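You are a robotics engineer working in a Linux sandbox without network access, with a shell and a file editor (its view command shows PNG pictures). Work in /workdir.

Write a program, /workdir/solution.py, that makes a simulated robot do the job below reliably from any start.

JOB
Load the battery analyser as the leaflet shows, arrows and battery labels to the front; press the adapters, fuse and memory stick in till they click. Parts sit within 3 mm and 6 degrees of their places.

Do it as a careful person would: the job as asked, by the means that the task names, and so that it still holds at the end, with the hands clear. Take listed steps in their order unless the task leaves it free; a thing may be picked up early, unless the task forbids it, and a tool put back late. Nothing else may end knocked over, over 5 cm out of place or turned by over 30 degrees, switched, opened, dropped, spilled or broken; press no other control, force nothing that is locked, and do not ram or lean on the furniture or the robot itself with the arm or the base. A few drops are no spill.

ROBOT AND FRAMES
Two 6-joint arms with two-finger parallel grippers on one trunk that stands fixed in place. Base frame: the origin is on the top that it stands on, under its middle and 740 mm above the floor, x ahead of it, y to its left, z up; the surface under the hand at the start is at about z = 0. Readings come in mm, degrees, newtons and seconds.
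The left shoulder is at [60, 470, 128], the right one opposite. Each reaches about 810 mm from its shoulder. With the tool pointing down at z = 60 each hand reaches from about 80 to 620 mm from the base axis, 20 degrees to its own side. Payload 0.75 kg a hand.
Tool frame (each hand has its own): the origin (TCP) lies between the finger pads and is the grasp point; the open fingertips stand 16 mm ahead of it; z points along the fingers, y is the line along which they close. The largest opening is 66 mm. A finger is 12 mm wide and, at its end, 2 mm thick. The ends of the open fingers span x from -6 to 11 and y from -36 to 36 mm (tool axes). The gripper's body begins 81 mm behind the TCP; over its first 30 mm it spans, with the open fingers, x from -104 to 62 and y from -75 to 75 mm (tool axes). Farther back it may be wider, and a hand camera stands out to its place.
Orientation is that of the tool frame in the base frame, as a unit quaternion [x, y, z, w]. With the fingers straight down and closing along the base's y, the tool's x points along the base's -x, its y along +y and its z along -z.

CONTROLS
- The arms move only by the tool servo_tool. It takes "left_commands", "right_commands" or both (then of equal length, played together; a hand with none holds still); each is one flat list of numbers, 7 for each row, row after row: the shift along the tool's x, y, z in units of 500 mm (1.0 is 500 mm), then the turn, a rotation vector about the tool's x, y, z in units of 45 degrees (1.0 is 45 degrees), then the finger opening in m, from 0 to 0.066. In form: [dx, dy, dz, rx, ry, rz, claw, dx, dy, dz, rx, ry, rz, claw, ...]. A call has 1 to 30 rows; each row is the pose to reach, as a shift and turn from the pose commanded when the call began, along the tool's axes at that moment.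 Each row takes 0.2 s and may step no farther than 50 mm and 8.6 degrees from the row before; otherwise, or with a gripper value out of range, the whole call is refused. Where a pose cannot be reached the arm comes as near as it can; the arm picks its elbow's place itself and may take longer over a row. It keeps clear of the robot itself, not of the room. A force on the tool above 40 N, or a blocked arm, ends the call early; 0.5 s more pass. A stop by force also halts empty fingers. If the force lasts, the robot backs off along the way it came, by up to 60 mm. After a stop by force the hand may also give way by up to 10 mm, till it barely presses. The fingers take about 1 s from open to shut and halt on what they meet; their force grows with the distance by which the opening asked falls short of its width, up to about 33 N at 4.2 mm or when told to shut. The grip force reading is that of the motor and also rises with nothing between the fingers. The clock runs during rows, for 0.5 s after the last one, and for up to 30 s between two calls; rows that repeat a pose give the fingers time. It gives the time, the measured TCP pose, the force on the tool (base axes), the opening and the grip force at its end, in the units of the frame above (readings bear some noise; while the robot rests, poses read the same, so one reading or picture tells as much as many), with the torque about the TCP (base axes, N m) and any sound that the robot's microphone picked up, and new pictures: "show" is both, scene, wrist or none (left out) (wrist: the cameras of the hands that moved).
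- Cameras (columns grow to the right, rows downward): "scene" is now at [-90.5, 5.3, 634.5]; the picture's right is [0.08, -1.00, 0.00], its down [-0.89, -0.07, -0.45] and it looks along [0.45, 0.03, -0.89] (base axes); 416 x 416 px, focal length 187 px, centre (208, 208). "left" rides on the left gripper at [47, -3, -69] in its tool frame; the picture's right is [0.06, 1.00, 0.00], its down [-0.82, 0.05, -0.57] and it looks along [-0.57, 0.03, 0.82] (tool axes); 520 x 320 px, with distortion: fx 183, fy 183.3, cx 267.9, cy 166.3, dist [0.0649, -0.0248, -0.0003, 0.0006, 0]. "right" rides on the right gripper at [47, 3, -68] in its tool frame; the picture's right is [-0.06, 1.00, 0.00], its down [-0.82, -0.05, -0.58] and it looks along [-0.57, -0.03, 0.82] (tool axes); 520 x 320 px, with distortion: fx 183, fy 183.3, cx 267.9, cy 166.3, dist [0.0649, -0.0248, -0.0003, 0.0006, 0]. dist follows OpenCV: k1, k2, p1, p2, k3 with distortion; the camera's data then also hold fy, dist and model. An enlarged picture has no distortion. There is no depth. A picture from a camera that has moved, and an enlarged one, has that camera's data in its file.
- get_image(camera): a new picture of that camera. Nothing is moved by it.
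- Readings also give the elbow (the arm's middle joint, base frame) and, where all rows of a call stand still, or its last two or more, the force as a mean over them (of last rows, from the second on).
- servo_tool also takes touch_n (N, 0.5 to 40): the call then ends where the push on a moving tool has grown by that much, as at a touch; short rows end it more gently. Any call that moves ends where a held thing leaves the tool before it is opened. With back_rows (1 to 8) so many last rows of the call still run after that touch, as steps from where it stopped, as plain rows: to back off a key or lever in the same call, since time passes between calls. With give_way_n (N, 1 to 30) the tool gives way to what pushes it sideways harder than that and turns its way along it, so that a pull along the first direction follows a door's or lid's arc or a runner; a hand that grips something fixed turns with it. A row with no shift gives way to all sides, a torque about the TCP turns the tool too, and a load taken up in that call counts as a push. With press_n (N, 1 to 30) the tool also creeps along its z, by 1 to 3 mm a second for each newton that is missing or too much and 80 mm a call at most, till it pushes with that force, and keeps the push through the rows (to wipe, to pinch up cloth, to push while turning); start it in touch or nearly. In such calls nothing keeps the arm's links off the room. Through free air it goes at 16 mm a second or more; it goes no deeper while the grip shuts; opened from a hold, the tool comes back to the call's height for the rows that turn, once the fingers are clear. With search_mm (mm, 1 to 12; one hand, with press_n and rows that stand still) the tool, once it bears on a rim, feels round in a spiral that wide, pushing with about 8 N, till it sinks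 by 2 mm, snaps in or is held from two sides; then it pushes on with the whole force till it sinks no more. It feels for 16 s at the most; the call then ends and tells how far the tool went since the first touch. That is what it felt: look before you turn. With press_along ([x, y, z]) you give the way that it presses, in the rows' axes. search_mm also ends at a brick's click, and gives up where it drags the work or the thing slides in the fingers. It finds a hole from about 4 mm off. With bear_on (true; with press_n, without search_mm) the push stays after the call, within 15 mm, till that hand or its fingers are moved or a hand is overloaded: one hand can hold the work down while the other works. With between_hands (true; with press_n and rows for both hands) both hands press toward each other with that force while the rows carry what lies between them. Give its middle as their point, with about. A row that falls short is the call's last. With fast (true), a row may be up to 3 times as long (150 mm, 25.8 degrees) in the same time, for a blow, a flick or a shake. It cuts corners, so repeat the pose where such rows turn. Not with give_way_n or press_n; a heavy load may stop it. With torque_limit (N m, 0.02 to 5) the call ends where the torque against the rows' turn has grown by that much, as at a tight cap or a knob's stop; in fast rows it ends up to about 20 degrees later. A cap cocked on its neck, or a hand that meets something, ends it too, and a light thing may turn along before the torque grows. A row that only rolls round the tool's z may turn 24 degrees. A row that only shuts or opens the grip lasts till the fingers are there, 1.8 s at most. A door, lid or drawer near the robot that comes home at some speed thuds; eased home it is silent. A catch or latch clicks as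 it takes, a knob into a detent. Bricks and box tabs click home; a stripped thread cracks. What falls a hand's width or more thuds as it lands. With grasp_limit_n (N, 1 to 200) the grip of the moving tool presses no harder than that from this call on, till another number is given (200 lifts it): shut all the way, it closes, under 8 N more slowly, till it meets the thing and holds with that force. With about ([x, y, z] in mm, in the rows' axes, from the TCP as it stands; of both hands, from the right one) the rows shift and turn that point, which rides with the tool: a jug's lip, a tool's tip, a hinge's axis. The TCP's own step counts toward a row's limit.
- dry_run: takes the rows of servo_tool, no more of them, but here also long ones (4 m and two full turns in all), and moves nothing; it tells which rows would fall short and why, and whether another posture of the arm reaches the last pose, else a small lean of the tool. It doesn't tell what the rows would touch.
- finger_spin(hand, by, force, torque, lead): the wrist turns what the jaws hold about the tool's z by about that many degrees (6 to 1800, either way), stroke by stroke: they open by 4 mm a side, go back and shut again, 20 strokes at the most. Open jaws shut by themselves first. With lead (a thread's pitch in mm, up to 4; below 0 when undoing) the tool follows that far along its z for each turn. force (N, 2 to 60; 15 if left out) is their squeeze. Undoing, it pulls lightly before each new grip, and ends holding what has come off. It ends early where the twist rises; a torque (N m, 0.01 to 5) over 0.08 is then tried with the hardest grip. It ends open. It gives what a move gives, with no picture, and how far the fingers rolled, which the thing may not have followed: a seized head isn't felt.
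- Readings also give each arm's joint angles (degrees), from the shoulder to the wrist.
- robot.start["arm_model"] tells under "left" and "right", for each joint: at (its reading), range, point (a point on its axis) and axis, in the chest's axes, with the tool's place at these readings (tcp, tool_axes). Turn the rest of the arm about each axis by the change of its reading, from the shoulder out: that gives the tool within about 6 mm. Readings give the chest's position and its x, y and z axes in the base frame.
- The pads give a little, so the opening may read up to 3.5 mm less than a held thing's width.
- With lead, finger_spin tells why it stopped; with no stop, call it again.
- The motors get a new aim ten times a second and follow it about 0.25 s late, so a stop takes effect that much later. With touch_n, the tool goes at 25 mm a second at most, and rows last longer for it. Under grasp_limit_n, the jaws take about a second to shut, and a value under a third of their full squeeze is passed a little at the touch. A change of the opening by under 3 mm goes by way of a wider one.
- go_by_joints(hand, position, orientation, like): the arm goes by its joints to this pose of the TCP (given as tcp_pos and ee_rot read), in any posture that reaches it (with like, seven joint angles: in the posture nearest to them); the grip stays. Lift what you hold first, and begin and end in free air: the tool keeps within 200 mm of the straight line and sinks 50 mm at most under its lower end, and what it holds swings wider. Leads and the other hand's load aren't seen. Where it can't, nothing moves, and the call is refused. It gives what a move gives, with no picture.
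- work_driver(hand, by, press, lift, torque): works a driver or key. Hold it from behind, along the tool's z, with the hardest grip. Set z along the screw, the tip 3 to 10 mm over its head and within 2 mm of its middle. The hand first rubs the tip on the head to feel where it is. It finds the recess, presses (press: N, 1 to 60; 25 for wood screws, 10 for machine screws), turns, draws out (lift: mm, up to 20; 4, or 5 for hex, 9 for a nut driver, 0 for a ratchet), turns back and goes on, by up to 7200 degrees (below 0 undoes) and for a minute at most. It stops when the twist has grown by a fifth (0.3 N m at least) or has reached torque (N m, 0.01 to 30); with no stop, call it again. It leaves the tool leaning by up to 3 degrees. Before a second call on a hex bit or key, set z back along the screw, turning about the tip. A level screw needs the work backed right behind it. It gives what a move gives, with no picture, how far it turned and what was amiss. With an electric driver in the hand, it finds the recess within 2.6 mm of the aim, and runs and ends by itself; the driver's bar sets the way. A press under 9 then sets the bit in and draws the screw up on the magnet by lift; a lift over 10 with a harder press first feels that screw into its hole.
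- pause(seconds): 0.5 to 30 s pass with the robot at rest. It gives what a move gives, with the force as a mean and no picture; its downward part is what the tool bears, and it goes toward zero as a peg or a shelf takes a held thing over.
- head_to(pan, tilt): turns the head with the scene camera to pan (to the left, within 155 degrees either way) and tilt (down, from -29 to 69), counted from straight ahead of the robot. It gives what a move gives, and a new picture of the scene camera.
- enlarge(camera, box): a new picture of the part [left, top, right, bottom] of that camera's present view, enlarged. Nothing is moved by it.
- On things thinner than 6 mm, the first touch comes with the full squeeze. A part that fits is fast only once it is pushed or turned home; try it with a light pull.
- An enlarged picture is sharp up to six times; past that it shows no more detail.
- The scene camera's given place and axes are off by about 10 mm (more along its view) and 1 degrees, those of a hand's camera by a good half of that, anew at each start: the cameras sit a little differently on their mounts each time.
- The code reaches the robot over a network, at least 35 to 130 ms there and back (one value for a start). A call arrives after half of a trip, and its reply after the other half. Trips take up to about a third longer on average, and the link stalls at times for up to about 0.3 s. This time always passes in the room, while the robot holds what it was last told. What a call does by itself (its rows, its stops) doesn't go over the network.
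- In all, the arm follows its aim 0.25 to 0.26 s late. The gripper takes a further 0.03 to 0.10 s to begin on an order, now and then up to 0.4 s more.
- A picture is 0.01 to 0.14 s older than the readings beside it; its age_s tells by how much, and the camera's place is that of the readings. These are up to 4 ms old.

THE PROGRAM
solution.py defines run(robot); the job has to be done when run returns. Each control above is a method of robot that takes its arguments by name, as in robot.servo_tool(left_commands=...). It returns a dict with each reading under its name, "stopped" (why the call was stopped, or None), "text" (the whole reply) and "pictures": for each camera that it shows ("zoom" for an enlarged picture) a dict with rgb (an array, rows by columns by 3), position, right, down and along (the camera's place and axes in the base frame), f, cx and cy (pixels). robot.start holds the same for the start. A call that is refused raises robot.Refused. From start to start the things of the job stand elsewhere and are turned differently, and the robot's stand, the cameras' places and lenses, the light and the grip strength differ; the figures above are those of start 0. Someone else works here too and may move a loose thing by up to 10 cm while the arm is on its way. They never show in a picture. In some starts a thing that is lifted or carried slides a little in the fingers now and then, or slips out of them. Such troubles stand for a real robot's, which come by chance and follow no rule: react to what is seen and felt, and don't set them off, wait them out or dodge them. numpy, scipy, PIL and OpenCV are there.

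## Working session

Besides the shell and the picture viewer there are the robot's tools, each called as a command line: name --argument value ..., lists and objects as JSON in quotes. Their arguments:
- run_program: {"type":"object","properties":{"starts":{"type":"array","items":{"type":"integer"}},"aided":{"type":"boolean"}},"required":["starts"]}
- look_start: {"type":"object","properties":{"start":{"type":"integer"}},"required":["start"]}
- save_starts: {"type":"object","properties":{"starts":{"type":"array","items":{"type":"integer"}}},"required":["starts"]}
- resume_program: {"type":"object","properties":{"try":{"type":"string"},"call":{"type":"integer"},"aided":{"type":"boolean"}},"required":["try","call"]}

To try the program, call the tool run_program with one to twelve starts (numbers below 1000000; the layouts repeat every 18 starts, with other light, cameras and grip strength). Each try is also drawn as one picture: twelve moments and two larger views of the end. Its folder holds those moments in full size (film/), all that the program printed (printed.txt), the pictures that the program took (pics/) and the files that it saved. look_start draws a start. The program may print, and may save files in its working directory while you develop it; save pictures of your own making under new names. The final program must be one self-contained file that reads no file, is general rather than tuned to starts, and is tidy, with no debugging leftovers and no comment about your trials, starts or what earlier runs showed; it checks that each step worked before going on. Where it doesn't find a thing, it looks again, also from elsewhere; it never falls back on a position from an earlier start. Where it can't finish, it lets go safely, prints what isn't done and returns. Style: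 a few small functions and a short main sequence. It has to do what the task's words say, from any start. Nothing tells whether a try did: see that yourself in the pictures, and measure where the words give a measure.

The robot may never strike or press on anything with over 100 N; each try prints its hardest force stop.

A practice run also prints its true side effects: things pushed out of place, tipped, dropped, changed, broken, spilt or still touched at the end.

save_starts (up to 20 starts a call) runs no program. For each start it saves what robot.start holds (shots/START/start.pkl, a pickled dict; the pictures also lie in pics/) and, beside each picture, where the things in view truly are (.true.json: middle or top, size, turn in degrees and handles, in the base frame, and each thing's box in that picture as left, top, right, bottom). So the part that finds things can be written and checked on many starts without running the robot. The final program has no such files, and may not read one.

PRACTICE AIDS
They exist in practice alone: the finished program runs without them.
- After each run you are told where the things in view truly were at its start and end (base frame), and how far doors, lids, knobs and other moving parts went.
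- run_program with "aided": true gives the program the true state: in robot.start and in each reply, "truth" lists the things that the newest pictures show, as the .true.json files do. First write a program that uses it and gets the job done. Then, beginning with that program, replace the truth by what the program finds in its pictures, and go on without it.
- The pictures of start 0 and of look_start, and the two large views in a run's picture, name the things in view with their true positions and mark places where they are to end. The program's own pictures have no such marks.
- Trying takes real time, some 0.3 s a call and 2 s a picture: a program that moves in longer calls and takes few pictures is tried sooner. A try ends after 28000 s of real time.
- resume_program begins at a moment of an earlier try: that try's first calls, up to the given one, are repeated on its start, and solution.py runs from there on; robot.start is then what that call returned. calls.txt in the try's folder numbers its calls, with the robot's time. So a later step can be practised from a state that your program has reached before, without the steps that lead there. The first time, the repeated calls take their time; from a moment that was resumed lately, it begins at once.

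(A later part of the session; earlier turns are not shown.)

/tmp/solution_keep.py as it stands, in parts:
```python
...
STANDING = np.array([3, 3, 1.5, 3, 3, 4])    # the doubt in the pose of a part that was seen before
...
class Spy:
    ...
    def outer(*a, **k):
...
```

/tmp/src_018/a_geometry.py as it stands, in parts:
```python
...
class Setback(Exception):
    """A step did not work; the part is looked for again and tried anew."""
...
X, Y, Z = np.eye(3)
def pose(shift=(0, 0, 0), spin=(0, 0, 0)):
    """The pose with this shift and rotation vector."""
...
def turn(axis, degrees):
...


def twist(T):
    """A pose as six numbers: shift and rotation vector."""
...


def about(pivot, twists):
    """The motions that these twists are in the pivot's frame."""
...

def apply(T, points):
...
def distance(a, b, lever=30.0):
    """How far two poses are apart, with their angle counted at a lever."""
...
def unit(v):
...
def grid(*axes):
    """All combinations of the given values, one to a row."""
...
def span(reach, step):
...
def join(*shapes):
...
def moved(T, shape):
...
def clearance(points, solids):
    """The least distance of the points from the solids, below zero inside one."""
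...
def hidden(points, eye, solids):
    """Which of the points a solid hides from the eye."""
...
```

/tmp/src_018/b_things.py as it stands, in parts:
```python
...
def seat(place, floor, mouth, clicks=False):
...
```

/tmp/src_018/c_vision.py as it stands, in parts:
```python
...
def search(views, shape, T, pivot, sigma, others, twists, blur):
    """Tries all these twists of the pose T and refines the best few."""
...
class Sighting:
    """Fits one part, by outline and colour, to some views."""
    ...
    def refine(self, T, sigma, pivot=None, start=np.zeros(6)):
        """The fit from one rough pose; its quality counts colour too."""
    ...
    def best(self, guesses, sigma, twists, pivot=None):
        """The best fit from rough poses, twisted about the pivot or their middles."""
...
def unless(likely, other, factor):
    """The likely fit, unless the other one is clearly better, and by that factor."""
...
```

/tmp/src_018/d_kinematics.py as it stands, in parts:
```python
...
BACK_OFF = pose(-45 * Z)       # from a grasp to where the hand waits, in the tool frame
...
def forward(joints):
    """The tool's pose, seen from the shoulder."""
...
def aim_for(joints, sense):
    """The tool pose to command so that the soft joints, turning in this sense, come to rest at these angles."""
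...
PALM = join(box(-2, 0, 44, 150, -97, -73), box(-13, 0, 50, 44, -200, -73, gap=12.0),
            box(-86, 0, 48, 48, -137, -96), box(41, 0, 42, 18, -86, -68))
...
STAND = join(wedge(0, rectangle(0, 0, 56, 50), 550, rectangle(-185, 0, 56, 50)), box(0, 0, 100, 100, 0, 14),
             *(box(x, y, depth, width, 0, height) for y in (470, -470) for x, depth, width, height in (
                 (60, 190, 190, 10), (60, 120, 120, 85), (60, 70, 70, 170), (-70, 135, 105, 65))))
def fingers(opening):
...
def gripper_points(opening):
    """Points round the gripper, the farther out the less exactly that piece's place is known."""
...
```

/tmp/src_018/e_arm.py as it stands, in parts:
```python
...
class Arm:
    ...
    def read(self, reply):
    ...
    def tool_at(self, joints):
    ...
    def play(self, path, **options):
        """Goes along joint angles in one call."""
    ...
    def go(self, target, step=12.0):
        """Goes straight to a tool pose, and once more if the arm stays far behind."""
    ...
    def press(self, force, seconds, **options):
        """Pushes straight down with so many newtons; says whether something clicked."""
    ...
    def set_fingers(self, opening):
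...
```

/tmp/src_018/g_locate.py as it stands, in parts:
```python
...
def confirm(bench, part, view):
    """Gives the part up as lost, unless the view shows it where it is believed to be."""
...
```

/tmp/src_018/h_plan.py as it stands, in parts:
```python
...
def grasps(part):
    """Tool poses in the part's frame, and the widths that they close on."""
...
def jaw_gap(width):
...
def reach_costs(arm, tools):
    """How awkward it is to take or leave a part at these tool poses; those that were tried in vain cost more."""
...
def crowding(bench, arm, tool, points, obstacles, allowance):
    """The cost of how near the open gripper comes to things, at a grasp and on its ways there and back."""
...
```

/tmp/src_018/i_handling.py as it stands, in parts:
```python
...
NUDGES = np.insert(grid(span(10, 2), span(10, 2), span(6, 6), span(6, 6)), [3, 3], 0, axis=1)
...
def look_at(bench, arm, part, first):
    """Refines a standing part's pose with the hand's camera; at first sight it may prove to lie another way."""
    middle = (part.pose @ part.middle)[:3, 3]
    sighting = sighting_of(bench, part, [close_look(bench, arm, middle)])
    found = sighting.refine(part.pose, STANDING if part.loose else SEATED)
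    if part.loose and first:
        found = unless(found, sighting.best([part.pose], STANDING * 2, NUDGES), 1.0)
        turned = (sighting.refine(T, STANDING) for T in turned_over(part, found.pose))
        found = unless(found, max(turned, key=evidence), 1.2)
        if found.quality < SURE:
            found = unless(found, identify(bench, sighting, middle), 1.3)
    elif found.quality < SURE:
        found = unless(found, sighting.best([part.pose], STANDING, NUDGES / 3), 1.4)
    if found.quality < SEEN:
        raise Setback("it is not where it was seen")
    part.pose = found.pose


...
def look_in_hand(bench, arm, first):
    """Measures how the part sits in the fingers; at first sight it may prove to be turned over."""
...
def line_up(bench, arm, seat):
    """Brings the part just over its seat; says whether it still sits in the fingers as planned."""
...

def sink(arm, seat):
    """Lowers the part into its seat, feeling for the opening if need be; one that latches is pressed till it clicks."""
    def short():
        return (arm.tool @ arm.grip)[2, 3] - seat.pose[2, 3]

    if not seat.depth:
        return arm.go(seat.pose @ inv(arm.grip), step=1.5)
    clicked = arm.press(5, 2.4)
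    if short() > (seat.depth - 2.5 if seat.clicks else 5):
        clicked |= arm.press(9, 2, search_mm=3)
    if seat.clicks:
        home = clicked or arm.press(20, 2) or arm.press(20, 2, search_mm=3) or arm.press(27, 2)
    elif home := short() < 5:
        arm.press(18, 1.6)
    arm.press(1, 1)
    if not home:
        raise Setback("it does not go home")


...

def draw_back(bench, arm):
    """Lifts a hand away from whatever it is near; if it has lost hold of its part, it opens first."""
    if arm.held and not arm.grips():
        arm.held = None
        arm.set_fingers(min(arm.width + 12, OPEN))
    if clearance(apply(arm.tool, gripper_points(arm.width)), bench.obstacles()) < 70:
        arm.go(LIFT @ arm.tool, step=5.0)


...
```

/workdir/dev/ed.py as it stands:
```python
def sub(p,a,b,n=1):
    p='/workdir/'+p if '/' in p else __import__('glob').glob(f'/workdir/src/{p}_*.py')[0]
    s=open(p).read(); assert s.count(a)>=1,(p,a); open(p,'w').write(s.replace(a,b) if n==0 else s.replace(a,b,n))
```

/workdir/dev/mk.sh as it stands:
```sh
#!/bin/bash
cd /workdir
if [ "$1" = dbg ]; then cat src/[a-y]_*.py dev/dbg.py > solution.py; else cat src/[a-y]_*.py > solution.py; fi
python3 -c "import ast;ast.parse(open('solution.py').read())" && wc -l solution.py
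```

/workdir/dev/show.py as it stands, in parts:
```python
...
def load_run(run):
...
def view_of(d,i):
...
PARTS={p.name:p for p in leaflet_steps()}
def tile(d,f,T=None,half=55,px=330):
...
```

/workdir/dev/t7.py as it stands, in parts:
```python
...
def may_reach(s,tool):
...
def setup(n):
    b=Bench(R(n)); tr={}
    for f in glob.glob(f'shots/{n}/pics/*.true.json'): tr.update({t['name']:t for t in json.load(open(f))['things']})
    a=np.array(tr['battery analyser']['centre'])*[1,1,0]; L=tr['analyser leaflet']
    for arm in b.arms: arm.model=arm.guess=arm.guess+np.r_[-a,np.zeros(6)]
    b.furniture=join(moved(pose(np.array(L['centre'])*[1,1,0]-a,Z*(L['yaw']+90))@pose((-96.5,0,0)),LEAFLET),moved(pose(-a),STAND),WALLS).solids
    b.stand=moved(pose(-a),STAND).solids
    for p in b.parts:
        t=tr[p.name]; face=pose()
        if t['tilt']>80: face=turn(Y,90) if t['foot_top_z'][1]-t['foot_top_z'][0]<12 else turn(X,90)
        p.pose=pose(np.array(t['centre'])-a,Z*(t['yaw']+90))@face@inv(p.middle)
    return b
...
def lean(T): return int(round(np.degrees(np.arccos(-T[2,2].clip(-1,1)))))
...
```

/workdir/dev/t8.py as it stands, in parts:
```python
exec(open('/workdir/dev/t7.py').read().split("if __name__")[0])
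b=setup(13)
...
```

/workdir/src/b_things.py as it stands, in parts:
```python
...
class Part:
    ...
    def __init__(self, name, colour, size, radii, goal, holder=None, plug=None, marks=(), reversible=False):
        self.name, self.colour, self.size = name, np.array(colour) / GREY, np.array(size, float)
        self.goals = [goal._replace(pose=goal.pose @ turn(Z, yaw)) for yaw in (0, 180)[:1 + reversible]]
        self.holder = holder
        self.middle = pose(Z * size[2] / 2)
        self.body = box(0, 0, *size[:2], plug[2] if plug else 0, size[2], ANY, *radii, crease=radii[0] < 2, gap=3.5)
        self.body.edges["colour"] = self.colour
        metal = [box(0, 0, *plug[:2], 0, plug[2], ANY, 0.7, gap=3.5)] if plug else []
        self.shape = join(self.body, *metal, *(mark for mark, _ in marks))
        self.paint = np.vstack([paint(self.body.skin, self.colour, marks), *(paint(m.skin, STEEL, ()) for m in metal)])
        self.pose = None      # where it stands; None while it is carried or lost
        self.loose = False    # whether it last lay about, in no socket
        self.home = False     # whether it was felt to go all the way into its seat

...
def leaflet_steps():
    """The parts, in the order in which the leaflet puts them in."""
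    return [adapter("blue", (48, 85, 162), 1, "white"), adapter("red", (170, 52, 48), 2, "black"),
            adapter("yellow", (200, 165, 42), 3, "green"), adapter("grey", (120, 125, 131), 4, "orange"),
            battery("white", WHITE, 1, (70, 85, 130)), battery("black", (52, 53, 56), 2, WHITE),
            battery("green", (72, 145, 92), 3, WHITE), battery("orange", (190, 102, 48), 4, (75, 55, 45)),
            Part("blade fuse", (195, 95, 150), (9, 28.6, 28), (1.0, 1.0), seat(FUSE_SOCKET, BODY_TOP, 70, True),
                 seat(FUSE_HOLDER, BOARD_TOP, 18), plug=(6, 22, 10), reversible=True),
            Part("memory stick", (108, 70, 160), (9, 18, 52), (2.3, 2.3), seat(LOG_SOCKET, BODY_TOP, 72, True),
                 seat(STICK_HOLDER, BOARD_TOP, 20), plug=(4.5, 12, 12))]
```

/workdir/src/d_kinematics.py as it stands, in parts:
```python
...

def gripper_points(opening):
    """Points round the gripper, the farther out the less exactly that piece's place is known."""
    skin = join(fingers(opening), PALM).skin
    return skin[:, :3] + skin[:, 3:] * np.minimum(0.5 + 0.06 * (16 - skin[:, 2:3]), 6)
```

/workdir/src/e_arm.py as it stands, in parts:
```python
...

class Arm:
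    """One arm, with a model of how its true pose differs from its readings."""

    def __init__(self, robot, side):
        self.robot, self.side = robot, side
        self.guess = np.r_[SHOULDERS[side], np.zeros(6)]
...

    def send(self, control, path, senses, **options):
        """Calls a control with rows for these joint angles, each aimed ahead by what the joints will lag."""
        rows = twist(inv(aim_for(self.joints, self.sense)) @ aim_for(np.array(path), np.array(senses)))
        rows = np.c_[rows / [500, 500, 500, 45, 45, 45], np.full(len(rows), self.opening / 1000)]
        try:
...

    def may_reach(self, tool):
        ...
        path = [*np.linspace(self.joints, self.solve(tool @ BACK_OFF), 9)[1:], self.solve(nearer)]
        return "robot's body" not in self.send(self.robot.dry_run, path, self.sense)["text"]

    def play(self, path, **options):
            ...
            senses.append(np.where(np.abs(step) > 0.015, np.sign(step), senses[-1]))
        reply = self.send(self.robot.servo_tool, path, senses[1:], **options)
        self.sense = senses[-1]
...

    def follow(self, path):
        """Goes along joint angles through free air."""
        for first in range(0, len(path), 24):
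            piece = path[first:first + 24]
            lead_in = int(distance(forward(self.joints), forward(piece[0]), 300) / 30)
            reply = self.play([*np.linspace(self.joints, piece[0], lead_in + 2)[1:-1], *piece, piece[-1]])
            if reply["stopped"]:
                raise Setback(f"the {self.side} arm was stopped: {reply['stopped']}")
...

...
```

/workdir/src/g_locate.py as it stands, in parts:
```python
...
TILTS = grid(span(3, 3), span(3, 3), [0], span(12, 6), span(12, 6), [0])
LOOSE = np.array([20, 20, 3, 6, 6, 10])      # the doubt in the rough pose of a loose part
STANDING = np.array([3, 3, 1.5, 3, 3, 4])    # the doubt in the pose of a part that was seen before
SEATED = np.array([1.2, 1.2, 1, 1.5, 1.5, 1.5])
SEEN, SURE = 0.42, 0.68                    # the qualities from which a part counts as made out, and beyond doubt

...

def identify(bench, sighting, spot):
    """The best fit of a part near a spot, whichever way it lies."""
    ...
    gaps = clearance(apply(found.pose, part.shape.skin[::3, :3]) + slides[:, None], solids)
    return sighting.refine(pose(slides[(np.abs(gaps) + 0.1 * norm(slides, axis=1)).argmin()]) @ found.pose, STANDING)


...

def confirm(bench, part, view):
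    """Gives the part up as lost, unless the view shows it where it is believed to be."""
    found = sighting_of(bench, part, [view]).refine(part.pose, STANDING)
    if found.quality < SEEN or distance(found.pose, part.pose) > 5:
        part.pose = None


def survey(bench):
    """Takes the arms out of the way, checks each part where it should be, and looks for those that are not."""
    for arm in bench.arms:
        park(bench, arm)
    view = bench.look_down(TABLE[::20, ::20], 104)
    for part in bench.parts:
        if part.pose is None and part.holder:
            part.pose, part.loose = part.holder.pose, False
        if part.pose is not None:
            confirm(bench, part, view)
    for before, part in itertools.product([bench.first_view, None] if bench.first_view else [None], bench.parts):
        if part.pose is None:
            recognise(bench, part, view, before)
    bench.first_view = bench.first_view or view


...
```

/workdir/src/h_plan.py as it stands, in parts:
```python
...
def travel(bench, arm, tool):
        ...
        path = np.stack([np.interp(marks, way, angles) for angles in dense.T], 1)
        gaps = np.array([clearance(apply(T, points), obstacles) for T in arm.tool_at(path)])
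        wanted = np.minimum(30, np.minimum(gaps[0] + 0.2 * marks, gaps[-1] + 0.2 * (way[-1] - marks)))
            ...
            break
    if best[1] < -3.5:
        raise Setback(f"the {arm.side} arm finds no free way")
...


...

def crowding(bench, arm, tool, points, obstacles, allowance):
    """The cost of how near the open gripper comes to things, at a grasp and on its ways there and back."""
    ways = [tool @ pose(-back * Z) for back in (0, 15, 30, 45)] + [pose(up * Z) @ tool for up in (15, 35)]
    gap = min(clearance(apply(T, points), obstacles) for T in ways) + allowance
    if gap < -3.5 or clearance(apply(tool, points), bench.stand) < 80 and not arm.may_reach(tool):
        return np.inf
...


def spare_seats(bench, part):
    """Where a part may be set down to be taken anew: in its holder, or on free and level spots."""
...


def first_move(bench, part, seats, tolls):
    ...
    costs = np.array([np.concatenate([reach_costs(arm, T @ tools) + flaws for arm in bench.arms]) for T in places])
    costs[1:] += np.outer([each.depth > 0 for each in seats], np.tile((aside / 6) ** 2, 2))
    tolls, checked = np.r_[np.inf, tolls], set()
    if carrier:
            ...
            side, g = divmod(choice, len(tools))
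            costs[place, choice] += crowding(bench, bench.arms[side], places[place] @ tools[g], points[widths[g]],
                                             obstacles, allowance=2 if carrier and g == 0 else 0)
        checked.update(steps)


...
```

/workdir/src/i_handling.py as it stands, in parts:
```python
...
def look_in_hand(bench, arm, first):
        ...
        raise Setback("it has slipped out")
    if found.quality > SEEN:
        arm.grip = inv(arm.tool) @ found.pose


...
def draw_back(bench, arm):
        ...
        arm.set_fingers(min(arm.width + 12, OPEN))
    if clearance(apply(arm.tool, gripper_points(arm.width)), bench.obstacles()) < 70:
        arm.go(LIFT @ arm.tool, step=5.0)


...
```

```bash
cd /workdir; python3 - <<'E'
exec(open('/workdir/dev/ed.py').read())
# fuse dims
sub('b','(9, 28.6, 28), (1.0, 1.0)','(9, 28.8, 28), (0.5, 0.5)')
sub('b','plug=(6, 22, 10)','plug=(6, 21.4, 9.8)')
sub('b','ANY, 0.7, gap=3.5)] if plug','ANY, 0.9, gap=3.5)] if plug')
# margins
sub('d','''def gripper_points(opening):
    """Points round the gripper, the farther out the less exactly that piece's place is known."""
    skin = join(fingers(opening), PALM).skin
    return skin[:, :3] + skin[:, 3:] * np.minimum(0.5 + 0.06 * (16 - skin[:, 2:3]), 6)
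''','''def gripper_points(opening):
    return join(fingers(opening), PALM).skin[:, :3]


def leeway(tool, points, solids):
    """How clear points of the tool keep of solids, less a doubt that grows away from the fingertips."""
    doubt = np.minimum(0.5 + 0.08 * np.abs(16 - points[:, 2]), 8)
    return (clearance(apply(tool, points)[:, None], solids) - doubt).min()
''')
sub('h','gaps = np.array([clearance(apply(T, points), obstacles) for T in arm.tool_at(path)])','gaps = np.array([leeway(T, points, obstacles) for T in arm.tool_at(path)])')
sub('h','''def crowding(bench, arm, tool, points, obstacles, allowance):''','''def crowding(bench, arm, tool, points, obstacles):''')
sub('h','''    gap = min(clearance(apply(T, points), obstacles) for T in ways) + allowance
    if gap < -3.5 or clearance(apply(tool, points), bench.stand) < 80 and not arm.may_reach(tool):''','''    gap = min(leeway(T, points, obstacles) for T in ways)
    if gap < -3.5 or leeway(tool, points, bench.stand) < 80 and not arm.may_reach(tool):''')
sub('h','''def spare_seats(bench, part):''','''def blindness(bench, part, seat, grasp):
    """The cost of the hand hiding a part from the scene camera just over a socket; it counts for slender parts."""
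    over = pose(Z * (seat.depth + 10)) @ seat.pose
    share = hidden(apply(over, part.shape.skin[::9, :3]), bench.scene[:3, 3], PALM.solids @ inv(over @ grasp)).mean()
    return 0.4 * share * part.size[2] / part.size[0] if seat.depth else 0


def spare_seats(bench, part):''')
sub('h','''            costs[place, choice] += crowding(bench, bench.arms[side], places[place] @ tools[g], points[widths[g]],
                                             obstacles, allowance=2 if carrier and g == 0 else 0)
''','''            tool = places[place] @ tools[g]
            costs[place, choice] += crowding(bench, bench.arms[side], tool, points[widths[g]], obstacles)
            costs[place, choice] += blindness(bench, part, seats[place - 1], tools[g]) if place else 0
''')
sub('i','if clearance(apply(arm.tool, gripper_points(arm.width)), bench.obstacles()) < 70:','if leeway(arm.tool, gripper_points(arm.width), bench.obstacles()) < 70:')
# rows
sub('e','''    def send(self, control, path, senses, **options):
        """Calls a control with rows for these joint angles, each aimed ahead by what the joints will lag."""
        rows = twist(inv(aim_for(self.joints, self.sense)) @ aim_for(np.array(path), np.array(senses)))
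        rows = np.c_''','''    def rows_for(self, path, senses):
        """The shifts and turns that lead to these joint angles, each aimed ahead by what the joints will lag."""
        return twist(inv(aim_for(self.joints, self.sense)) @ aim_for(np.array(path), np.array(senses)))

    def send(self, control, rows, **options):
        rows = np.c_''')
sub('e','self.send(self.robot.dry_run, path, self.sense)["text"]','self.send(self.robot.dry_run, self.rows_for(path, self.sense))["text"]')
sub('e','self.send(self.robot.servo_tool, path, senses[1:], **options)','self.send(self.robot.servo_tool, in_steps(self.rows_for(path, senses[1:])), **options)')
sub('e','''        for first in range(0, len(path), 24):
            piece = path[first:first + 24]
            lead_in = int(distance(forward(self.joints), forward(piece[0]), 300) / 30)
            reply = self.play([*np.linspace(self.joints, piece[0], lead_in + 2)[1:-1], *piece, piece[-1]])
''','''        for first in range(0, len(path), 22):
            piece = path[first:first + 22]
            reply = self.play([*piece, piece[-1]])
''')
sub('e','''class Arm:''','''def in_steps(rows):
    """The rows of a move, with more put in where one would step too far."""
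    counts = norm(np.diff(rows, axis=0, prepend=0).reshape(-1, 2, 3) / [[47], [8]], axis=2).max(1).astype(int) + 2
    return np.vstack([np.linspace(a, b, n)[1:] for a, b, n in zip([np.zeros(6), *rows], rows, counts)])


class Arm:''')
sub('dev/t7.py',"    b.stand=moved(pose(-a),STAND).solids\n","    b.stand=moved(pose(-a),STAND).solids; b.scene=pose(np.array([-90,5,640])-a)\n")
E
(python3 dev/t7.py 0 1 2 3 4 5 6 7 8 > /tmp/p1.txt &  python3 dev/t7.py 9 10 11 12 13 14 15 16 17 > /tmp/p2.txt; wait); cat /tmp/p1.txt /tmp/p2.txt
```

```text
0  l40:0>0c0.4 | l40:0>0c0.3 | l40:25>25c1.9 | l40:20>20c1.7 | r6:25>25c2.8 | r6:10>10c1.7 | r6:15>15c0.8 | r6:10>10c0.4 | r29:35>55c11.6[[-330. -153.   14.] 12s] r9:10>10c0.5 | r9:5>5c0.1
1  l40:0>0c0.3 | l40:0>0c0.5 | l40:5>5c1.0 | l40:10>10c0.7 | r6:35>35c4.9 | r6:25>25c3.1 | r34:5>5c1.5 | r6:15>15c1.1 | r9:15>15c0.7 | r9:10>10c0.4
2  l40:15>15c5.7[[-180.   27.   14.] 39s] l40:0>0c0.2 | l40:0>0c0.3 | l40:0>0c0.4 | l40:15>15c1.2 | r6:45>45c5.1 | r6:30>30c2.6 | r6:10>10c0.9 | r6:10>10c0.6 | r9:10>10c0.5 | r9:5>5c0.1
3  l40:0>0c0.3 | l40:0>0c0.4 | l40:5>5c0.7 | l40:20>20c1.7 | r6:25>25c2.8 | r6:10>10c1.7 | r6:15>15c0.8 | r6:10>10c0.4 | r9:10>10c0.4 | r9:5>5c0.1
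4  l40:0>0c0.3 | l40:0>0c0.6 | l40:0>0c0.5 | l40:15>15c1.8 | r6:35>35c4.3 | r50:10>10c2.9 | r34:10>10c1.4 | r6:15>15c0.9 | r29:30>60c12.5[holder 18s] r9:10>10c0.6 | r9:5>5c0.3
5  l40:5>5c0.3 | l58:0>0c1.3 | l40:10>10c0.6 | l40:20>20c1.8 | r6:25>25c2.8 | r6:10>10c1.7 | r6:15>15c0.8 | r6:10>10c0.4 | r9:10>10c0.4 | r9:5>5c0.1
6  l40:0>0c0.2 | l40:0>0c0.3 | l40:0>0c0.3 | l40:10>10c0.9 | r6:40>40c4.2 | r6:20>20c2.4 | r6:20>20c1.4 | r6:15>15c0.9 | r9:10>10c0.6 | r9:5>5c0.2
7  l40:0>0c0.3 | l40:0>0c0.2 | l40:5>5c1.0 | l40:25>25c1.9 | r6:25>25c2.8 | r6:10>10c1.7 | r6:15>15c0.8 | r6:10>10c0.4 | r9:5>5c0.3 | r9:5>5c0.1
8  l40:0>0c0.3 | l40:0>0c0.3 | l40:0>0c0.4 | l40:10>10c0.9 | r6:40>40c4.2 | r6:20>20c2.4 | r6:20>20c1.4 | r6:15>15c0.9 | r9:10>10c0.6 | r9:5>5c0.2
9  l40:0>0c0.3 | l40:5>5c0.5 | l40:5>5c0.7 | l40:20>20c1.8 | r6:25>25c2.8 | r6:10>10c1.7 | r6:15>15c0.8 | r6:10>10c0.4 | r9:10>10c0.4 | r9:5>5c0.1
10  l40:5>5c0.3 | l40:0>0c0.2 | l40:10>10c0.6 | l40:25>25c2.6 | r6:25>25c2.8 | r6:10>10c1.7 | r6:15>15c0.8 | r6:10>10c0.4 | r9:10>10c0.4 | r9:5>5c0.1
11  l40:0>0c0.3 | l40:0>0c0.3 | l40:0>0c0.4 | l40:5>5c1.3 | r6:35>35c4.9 | r6:25>25c3.1 | r34:5>5c1.5 | r6:15>15c1.1 | r9:15>15c0.7 | r9:10>10c0.4
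12  l40:0>0c0.2 | l40:5>5c0.5 | l40:10>10c0.6 | l40:25>25c1.9 | r6:25>25c2.8 | r6:10>10c1.7 | r6:15>15c0.8 | r6:10>10c0.4 | r9:10>10c0.4 | r9:5>5c0.1
13  l40:0>0c0.2 | l40:0>0c0.3 | l40:5>5c0.4 | l40:15>15c1.1 | r6:45>45c5.1 | r6:30>30c2.6 | r6:10>10c0.9 | r6:10>10c0.6 | FAIL | r9:5>5c0.1
14  l40:0>0c0.3 | l40:0>0c0.2 | l40:5>5c0.4 | l58:25>25c4.5 | r6:45>45c5.1 | r6:30>30c2.6 | r6:10>10c0.9 | r6:10>10c0.6 | r29:10>10c15.3[[-180. -153.    5.] 33s] r29:40>50c10.1[[-180. -153.   14.] 13s] r9:10>10c0.5 | r9:5>5c0.1
15  l58:10>10c1.7 | l40:10>10c1.4 | l40:0>0c0.4 | l40:15>15c1.1 | r6:35>35c4.3 | r50:10>10c2.9 | r34:10>10c1.4 | r6:15>15c0.9 | r9:10>10c0.5 | r9:5>5c0.3
16  l40:0>0c0.3 | l58:5>5c1.5 | l40:0>0c0.5 | l40:15>15c1.2 | r6:35>35c4.3 | r50:10>10c2.9 | r34:10>10c1.4 | r6:15>15c0.9 | r9:10>10c1.2 | r9:5>5c0.3
17  l40:0>0c0.5 | l40:0>0c0.4 | l40:0>0c0.4 | l40:15>15c1.2 | r6:35>35c4.3 | r50:10>10c2.9 | r34:10>10c1.4 | r6:15>15c0.9 | r9:30>60c8.4 | r9:5>5c0.3
```

```bash
cd /workdir; cat > /tmp/a.py <<'E'
exec(open('/workdir/dev/t7.py').read().split("if __name__")[0])
b=setup(13)
for p in b.parts[:8]: p.pose=p.goals[0].pose
p=b.parts[8]; print(twist(p.pose@p.middle))
tools,widths=grasps(p); obs=b.obstacles(but=p)
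for arm in b.arms:
    c=reach_costs(arm,p.pose@tools); out=[]
    for g in np.flatnonzero(np.isfinite(c)):
        pts=gripper_points(jaw_gap(widths[g])); T=p.pose@tools[g]
        ways=[T @ pose(-back * Z) for back in (0, 15, 30, 45)] + [pose(up * Z) @ T for up in (15, 35)]
        gaps=[leeway(W,pts,obs) for W in ways]; W=ways[int(np.argmin(gaps))]
        d=clearance(apply(W,pts)[:,None],obs)-np.minimum(0.5 + 0.08 * np.abs(16 - pts[:, 2]), 8)
        out.append((round(min(gaps),1),round(c[g],1),widths[g],lean(T),pts[d.argmin()].round(),apply(W,pts[d.argmin()]).round()))
    for o in sorted(out,key=lambda o:-o[0])[:6]: print(arm.side,*o)
E
python3 /tmp/a.py
```

```text
[117. -67.  22.   0.   0.  36.]
left -4.1 1.3 9.0 20 [ 19. -32. -26.] [ 75. -63.  57.]
left -5.6 1.0 9.0 25 [ 19. -32. -26.] [ 73. -61.  54.]
left -8.7 1.2 9.0 30 [ 22. -34. -32.] [ 67. -57.  56.]
left -12.1 1.9 9.0 35 [ 22. -34. -32.] [ 66. -55.  52.]
left -17.2 3.3 9.0 40 [ 62.  -9. -68.] [53.  6. 50.]
left -31.8 3.9 9.0 40 [-110.  -24.  -96.] [45. 74. 36.]
right -4.7 2.5 28.8 10 [-15. -40. -20.] [ 74. -49.  54.]
right -5.0 0.7 28.8 15 [ 19.  42. -26.] [ 71. -49.  59.]
right -7.0 2.4 28.8 15 [-15. -40. -20.] [ 71. -51.  52.]
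right -7.3 0.7 28.8 20 [ 19.  42. -26.] [ 68. -51.  57.]
right -9.5 2.2 28.8 20 [-19. -36. -26.] [ 67. -59.  54.]
right -9.8 0.9 28.8 25 [ 19.  42. -26.] [ 66. -52.  54.]
```

```bash
cd /workdir; cat > dev/sinks.py <<'E'
import re,sys,glob,numpy as np
H={'adapter':74,'fuse':74,'stick':86,'white':100,'black':105,'green':98.5,'orange':102.5}
for f in sorted(sum((glob.glob(f'/workdir/runs/{a}*/printed.txt') for a in sys.argv[1:]),[])):
    out=[];
    for l in open(f):
        if 'PLAN' in l:
            name=' '.join(l.split('PLAN ')[1].split()[:2]); seat=np.array(l.split('-> [')[1].split(']')[0].split(),float)
        m=re.search(r"#(\d+) \w+ \{'press_n': (\d+)(, 'search)?",l)
        if m: cur=m.group(2)+('s' if m.group(3) else ''); n=m.group(1); snap='*' if 'snap' in l or 'heard' in l else ''
        if l.strip().startswith('part at'):
            p=np.array(l.split('[')[1].split(']')[0].split(),float); k=name.split()[1] if 'battery' not in name else name.split()[0]
            if cur=='5': out.append(f'\n  {name[:3]}.{name.split()[1][:3]}#{n}')
            t=re.search(r'tilt (\d+)',l)
            if cur!='1': out.append(f"{cur}{snap}:{p[2]-(H[k]-(60 if k in('adapter','fuse','stick') else 72)+seat[2]):.1f}/{np.hypot(*(p[:2]-seat[:2])):.1f}"+(f"/t{t.group(1)}" if t else ''))
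    print(f.split('/')[-2],' '.join(out).replace('\n ',' |'))
E
python3 dev/sinks.py 017_start0 018
```

```text
017_start0  | blu.ada#76 5:6.0/0.8/t1 20*:0.0/1.3/t0  | red.ada#111 5:4.8/0.6/t1 20*:-0.3/0.6/t0  | yel.ada#195 5:5.4/0.7/t1 20*:0.6/0.4/t1  | gre.ada#252 5:4.7/0.9/t0 20*:-0.2/0.6/t0  | whi.bat#288 5:-2.1/1.6/t1  | bla.bat#326 5:14.9/0.5/t1 9s:0.9/0.5/t1  | gre.bat#365 5:1.5/1.0/t1  | ora.bat#419 5:0.9/0.2/t2  | bla.fus#590 5:4.1/1.2/t2 20*:-1.3/0.7/t2  | mem.sti#627 5:4.0/0.3/t1 20*:-1.7/2.0/t1
018_start14  | blu.ada#67 5:5.4/0.9/t1 20*:-0.7/0.9/t1  | red.ada#109 5:4.9/0.2/t1 20*:-0.8/0.2/t0  | yel.ada#149 5:6.7/0.2/t0 20*:0.9/0.2/t0  | gre.ada#184 5:5.6/0.6/t0 20*:0.6/0.1/t0  | whi.bat#231 5:15.3/0.6/t2 9s:0.6/0.5/t0 18:0.4/3.4/t2  | bla.bat#274 5:-0.3/0.4/t1 18:-1.3/2.9/t0  | gre.bat#311 5:-1.0/0.6/t1 18:-1.5/2.3/t1  | ora.bat#384 5:-0.9/0.8/t1 18:-1.3/1.8/t1  | bla.fus#584 5:13.0/0.2/t9 9s:8.3/9.1/t9 20:8.0/9.7/t7 20s:5.4/8.3/t0 27:6.4/10.9/t1  | bla.fus#624 5:6.5/0.5/t7 20:2.1/3.0/t17 20s*:-1.1/0.8/t9 2:75.4/16.5/t86 2:29.7/17.7/t86 2:22.6/18.8/t87
018_start15  | blu.ada#90 5:5.7/0.4/t2 20*:-2.8/3.1/t1  | red.ada#133 5:4.0/0.2/t0 20*:-0.5/0.3/t0  | yel.ada#166 5:5.9/0.4/t0 20*:0.6/0.4/t0  | gre.ada#214 5:4.6/0.4/t0 20*:-0.5/0.1/t0  | whi.bat#250 5:-1.0/2.0/t1 18:-2.2/5.1/t1  | bla.bat#289 5:-1.9/1.1/t1 18:-2.8/1.3/t0  | gre.bat#367 5:12.0/1.3/t5 9s:4.8/10.2/t19 18:-1.9/16.1/t30
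018_start16  | blu.ada#94 5:5.0/1.1/t1 20*:-1.2/1.1/t0  | red.ada#144 5:5.2/0.5/t1 20*:-1.2/0.4/t0  | yel.ada#183 5:5.5/0.4/t0 20*:-0.2/0.6/t0  | gre.ada#280 5:4.8/0.2/t1 20*:-2.6/1.8/t0  | whi.bat#355 5:-0.9/0.4/t2 18:-1.9/3.9/t1  | bla.bat#401 5:-2.1/0.8/t1 18:-2.8/1.1/t1  | gre.bat#463 5:-1.6/1.0/t0 18:-1.9/1.7/t0  | ora.bat#511 5:-1.7/0.2/t1 18:-1.8/1.3/t1  | bla.fus#568 5:5.6/1.6/t3 20*:-0.4/0.8/t1  | mem.sti#606 5:9.0/1.3/t4 20:8.9/3.3/t4 20s*:-3.5/1.3/t1
018_start17  | blu.ada#72 5:6.5/0.5/t2 20*:-0.6/1.1/t0  | red.ada#108 5:5.3/0.3/t1 20*:-0.3/0.6/t0  | yel.ada#144 5:4.6/0.7/t0 20*:-0.8/0.3/t0  | gre.ada#177 5:5.0/0.3/t0 20*:-0.2/0.3/t0  | whi.bat#217 5:12.9/1.1/t2 9s:-0.7/4.9/t2 18:-0.3/9.0/t4  | bla.bat#273 5:-0.5/0.8/t0 18:-0.9/2.0/t0  | gre.bat#319 5:12.2/2.1/t5 9s:7.0/5.6/t18  | gre.bat#345 5:10.5/2.3/t9 9s:5.7/7.3/t21  | gre.bat#374 5:-2.4/1.3/t1 18:-2.6/3.0/t2  | ora.bat#409 5:-1.4/0.5/t0 18:-1.7/1.3/t1  | bla.fus#535 5:4.4/0.3/t1 20*:-1.3/1.3/t2  | mem.sti#565 5:5.0/0.4/t1 20*:-1.7/2.2/t2
018_start2  | blu.ada#267 5:5.7/0.5/t1 20*:-0.2/0.7/t1  | red.ada#304 5:5.2/0.3/t1 20*:-0.5/0.8/t0  | yel.ada#341 5:4.0/0.3/t1 20*:-0.4/0.5/t0  | gre.ada#394 5:5.4/0.8/t1 20*:-0.1/0.5/t0  | whi.bat#442 5:12.3/2.4/t2 9s:-0.8/3.8/t3 18:-0.3/7.7/t6  | bla.bat#479 5:-1.9/2.0/t1 18:-2.5/4.8/t2  | gre.bat#527 5:-1.5/1.6/t1 18:-2.1/2.1/t1  | ora.bat#570 5:0.6/1.8/t1 18:0.3/1.1/t1  | bla.fus#617 5:3.9/0.3/t1 20*:-1.5/0.0/t1  | mem.sti#651 5:3.6/0.3/t1 20*:-2.4/2.8/t3
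018_start4  | blu.ada#71 5:6.0/0.7/t1 20*:-1.6/0.7/t0  | red.ada#108 5:5.5/0.4/t0 20*:-0.5/0.1/t0  | yel.ada#145 5:4.8/0.6/t0 20*:-0.5/0.2/t0  | gre.ada#178 5:5.8/0.2/t1 20*:-0.6/1.1/t0  | whi.bat#235 5:-1.1/2.6/t0 18:-1.4/5.4/t1  | bla.bat#278 5:-1.4/0.2/t1 18:-1.9/1.8/t1  | gre.bat#345 5:11.0/2.3/t6 9s:2.9/10.2/t22 18:-4.0/17.4/t32
```

```bash
cd /workdir; python3 - <<'E'
exec(open('/workdir/dev/ed.py').read())
sub('h','if gap < -3.5 or leeway','if gap < -5.5 or leeway')
sub('h','    if best[1] < -3.5:','    if best[1] < -5.5:')
sub('h','''    costs[1:] += np.outer([each.depth > 0 for each in seats], np.tile((aside / 6) ** 2, 2))
''','''    costs[1:] *= [[1 + each.clicks] for each in seats]
    costs[1:] += np.outer([each.depth > 0 for each in seats], np.tile((aside / 6) ** 2, 2))
''')
# level prior
sub('g','''SEATED = np.array([1.2, 1.2, 1, 1.5, 1.5, 1.5])
SEEN, SURE = 0.42, 0.68                    # the''','''LEVEL = np.array([3, 3, 1.5, 0.8, 0.8, 4])
SEATED = np.array([1.2, 1.2, 1, 1.5, 1.5, 1.5])
SEEN, SURE = 0.42, 0.68                      # the''')
sub('g','''def identify(bench, sighting, spot):''','''def at_rest(sighting, found):
    """The fit with one face level, unless the part clearly leans."""
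    axes = found.pose[:3, :3].T
    tilt = np.cross(max([*axes, *-axes], key=Z.dot), Z)
    spin = unit(tilt) * np.degrees(np.arcsin(norm(tilt)))
    level = about(pose((found.pose @ sighting.part.middle)[:3, 3]), np.r_[0, 0, 0, spin]) @ found.pose
    return unless(sighting.refine(level, LEVEL), found, 1.15)


def identify(bench, sighting, spot):''')
sub('g','''    return sighting.refine(pose(slides[(np.abs(gaps) + 0.1 * norm(slides, axis=1)).argmin()]) @ found.pose, STANDING)
''','''    touching = pose(slides[(np.abs(gaps) + 0.1 * norm(slides, axis=1)).argmin()]) @ found.pose
    return at_rest(sighting, sighting.refine(touching, STANDING))
''')
sub('g','''def confirm(bench, part, view):
    """Gives the part up as lost, unless the view shows it where it is believed to be."""
    found = sighting_of(bench, part, [view]).refine(part.pose, STANDING)
    if found.quality < SEEN or distance(found.pose, part.pose) > 5:
        part.pose = None
''','''def confirm(bench, part, view):
    """Checks that the part is where it is believed to be, or else in its holder; if not, it counts as lost."""
    sighting, last = sighting_of(bench, part, [view]), part.pose
    for T in [last] * (last is not None) + [part.holder.pose] * bool(part.holder):
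        found = sighting.refine(T, STANDING)
        if found.quality > SEEN and distance(found.pose, T) < 5:
            part.pose, part.loose = T, part.loose and T is last
            return
    part.pose = None


def find_in_socket(bench, part, view):
    """Looks for a part that stands askew in or on one of its sockets."""
    sockets = [each.pose for each in (part.goals[0], part.holder) if each]
    rocks = [pose(Z * lift) @ turn(X, angle) for lift in (3, 13) for angle in span(45, 15)]
    guesses = [T @ part.middle @ rock @ inv(part.middle) for T in sockets for rock in rocks]
    found = sighting_of(bench, part, [view]).best(guesses, LOOSE / [5, 5, 1, 1, 1, 2], ASKEW)
    if found.quality > (SEEN + SURE) / 2:
        part.pose, part.loose = found.pose, True
''')
sub('g','''LOOSE = np.array''','''ASKEW = grid(span(6, 3), span(15, 3), [0], [0], span(8, 8), [0])
LOOSE = np.array''')
sub('g','''        if part.pose is None and part.holder:
            part.pose, part.loose = part.holder.pose, False
        if part.pose is not None:
            confirm(bench, part, view)
''','''        confirm(bench, part, view)
        if part.pose is None and bench.first_view:
            find_in_socket(bench, part, view)
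''')
sub('i','''        found = unless(found, sighting.best([part.pose], STANDING, NUDGES / 3), 1.4)
    if found.quality < SEEN:
''','''        found = unless(found, sighting.best([part.pose], STANDING, NUDGES / 3), 1.4)
    if part.loose:
        found = at_rest(sighting, found)
    if found.quality < SEEN:
''')
s=open('/workdir/src/i_handling.py').read()
a=s.index('def sink('); b=s.index('def draw_back(')
s=s[:a]+'''def sink(bench, arm, seat):
    """Lowers the part into its socket, feeling for the opening if need be; one that latches is pressed till it clicks."""
    def entered():
        error = (arm.tool @ arm.grip - seat.pose)[:3, 3]
        return error[2] < (seat.depth - 2.5 if seat.clicks else 4) and norm(error[:2]) < 6

    clicked = arm.press(5, 2.4)
    if not entered():
        clicked |= arm.press(9, 2, search_mm=3)
    if seat.clicks and entered():
        clicked = clicked or arm.press(20, 2) or arm.press(20, 2, search_mm=3) or arm.press(27, 2)
    arm.press(1, 1)
    if seat.clicks:
        return clicked
    look_in_hand(bench, arm, first=False)
    return distance(arm.tool @ arm.grip, seat.pose) < 5.5


def place(bench, part, move):
    """Puts the part in its seat, lets go and sees whether it stands there."""
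    arm, seat = move.arm, move.seat
    arm.tried.append(seat.pose @ move.grasp)
    if not line_up(bench, arm, seat):
        return
    if not seat.depth:
        arm.go(seat.pose @ inv(arm.grip), step=1.5)
    elif not sink(bench, arm, seat):
        raise Setback("it does not go home")
    arm.set_fingers(jaw_gap(move.width))
    arm.held, part.pose, part.loose, part.home = None, seat.pose, not seat.depth, True
    arm.go(arm.tool @ BACK_OFF, step=8.0)
    look_at(bench, arm, part, first=True)
    if part.done:
        part.pose = seat.pose


'''+s[b:]
open('/workdir/src/i_handling.py','w').write(s)
E
cat > dev/t23.py <<'E'
exec(open('/workdir/dev/show.py').read().split("if __name__")[0])
# find_in_socket on a recorded scene view: run n name
for a in sys.argv[1:]:
    run,n,name=a.split(':'); d=load_run(run)
    f=[f for f in d['fits'] if f['n']==int(n) and name in f['part']][0]; p=PARTS[f['part']]; v=view_of(d,f['views'][0])
    sighting_of=lambda b,p,vs: S
    S=Sighting(p,[v],f['others']); ob=S.best
    def bb(*a):
        global F; F=ob(*a); return F
    S.best=bb
    t=time.time(); p.pose=None; find_in_socket(None,p,v)
    print(a,'%.2f/%.0f'%(F.quality,F.extent),twist(F.pose@p.middle),'true',twist(f['truth'][0])[:3],f['truth'][1],'%.1fs'%(time.time()-t))
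E
python3 dev/t23.py 018_start4:365:green 018_start4:392:green 018_start15:387:green 018_start15:414:green 018_start14:642:orange 018_start14:663:orange 018_start14:642:grey 018_start14:642:fuse 018_start14:642:stick 018_start4:39:green 018_start4:39:red 018_start4:39:fuse 018_start4:39:grey 018_start15:39:grey
```

```text
018_start4:365:green 0.46/54 [-20.9  -32.03 101.61 -45.55  -2.39  -3.27] true [-22. -28. 103.] 39 0.9s
018_start4:392:green 0.46/54 [-20.94 -31.97 101.58 -45.46  -2.32  -3.3 ] true [-22. -28. 103.] 39 1.0s
018_start15:387:green 0.64/56 [-21.48 -30.18 101.29 -45.98  -0.9    0.04] true [-22. -30. 103.] 45 1.0s
018_start15:414:green 0.63/56 [-21.49 -30.19 101.26 -45.99  -0.84  -0.02] true [-22. -30. 103.] 45 1.0s
018_start14:642:orange 0.73/62 [ -27.28 -112.5   102.53   -0.39   -9.08   -0.11] true [ -28. -112.  105.] 10 1.2s
018_start14:663:orange 0.74/62 [ -27.29 -112.49  102.51   -0.35   -9.05   -0.08] true [ -28. -112.  105.] 10 1.1s
018_start14:642:grey 0.64/62 [ -25.34 -112.86   75.39   -0.91   -2.58   -0.93] true [ -24. -112.   77.] 7 0.7s
018_start14:642:fuse 0.75/28 [ 46.68 -84.99  76.48  -1.06   0.82   0.58] true [ 49. -85.  74.] 5 1.0s
018_start14:642:stick 0.77/20 [  73.47 -234.81   36.07   -0.78    0.73   -0.35] true [  75. -235.   34.] 0 0.8s
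018_start4:39:green 0.64/34 [  -0.93 -318.92   36.86   -0.15   -2.25    0.05] true [   0. -320.   35.] 0 1.0s
018_start4:39:red 0.16/77 [-14.66  38.34  79.34  -1.2    0.82   0.25] true [-10. 386.  19.] 13 0.8s
018_start4:39:fuse 0.05/18 [  75.1  -320.54   25.18   45.06   -0.09    0.03] true [-137. -257.    5.] 90 0.8s
018_start4:39:grey 0.30/76 [ -14.72 -110.23   78.73    0.56    2.48   -0.2 ] true [-129.  161.   20.] 13 0.8s
018_start15:39:grey 0.29/85 [ -16.33 -108.3    78.16  -13.75    2.68   -0.45] true [-136.  172.   19.] 10 0.8s
```

```bash
cd /workdir; python3 - <<'E'
exec(open('/workdir/dev/ed.py').read())
sub('g','for angle in span(45, 15)]','for angle in span(50, 10)]')
sub('g','if found.quality > (SEEN + SURE) / 2:','if found.quality > SEEN:')
sub('g','''    spin = unit(tilt) * np.degrees(np.arcsin(norm(tilt)))
    level = about(pose((found.pose @ sighting.part.middle)[:3, 3]), np.r_[0, 0, 0, spin]) @ found.pose
    return unless(sighting.refine(level, LEVEL), found, 1.15)
''','''    level = about(pose((found.pose @ sighting.part.middle)[:3, 3]), np.r_[0, 0, 0, tilt]) @ found.pose
    return found if norm(tilt) > 8 else unless(sighting.refine(level, LEVEL), found, 1.15)
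''')
sub('g','tilt = np.cross(max([*axes, *-axes], key=Z.dot), Z)','tilt = np.degrees(np.cross(max([*axes, *-axes], key=Z.dot), Z))')
E
python3 dev/t23.py 018_start4:365:green 018_start15:387:green; python3 dev/t7.py 13 17; dev/mk.sh dbg
```

```text
018_start4:365:green 0.43/54 [-20.74 -32.77 101.71 -47.95  -2.44  -3.8 ] true [-22. -28. 103.] 39 1.3s
018_start15:387:green 0.61/55 [-21.39 -30.72 101.46 -47.87  -0.96  -0.82] true [-22. -30. 103.] 45 1.3s
13  l40:0>0c0.2 | l40:0>0c0.4 | l40:5>5c0.5 | l40:15>15c1.8 | r6:45>45c5.1 | r6:30>30c2.6 | r6:10>10c0.9 | r6:10>10c0.6 | l9:20>20c16.0 | r9:5>5c0.2
17  l40:0>0c0.5 | l40:0>0c0.4 | l40:5>5c0.5 | l40:15>15c1.7 | r6:35>35c4.3 | r50:10>10c2.9 | r34:10>10c1.4 | r6:15>15c0.9 | r9:40>50c11.2[holder 8s] r9:10>10c0.9 | r9:5>5c0.4
1485 solution.py
```

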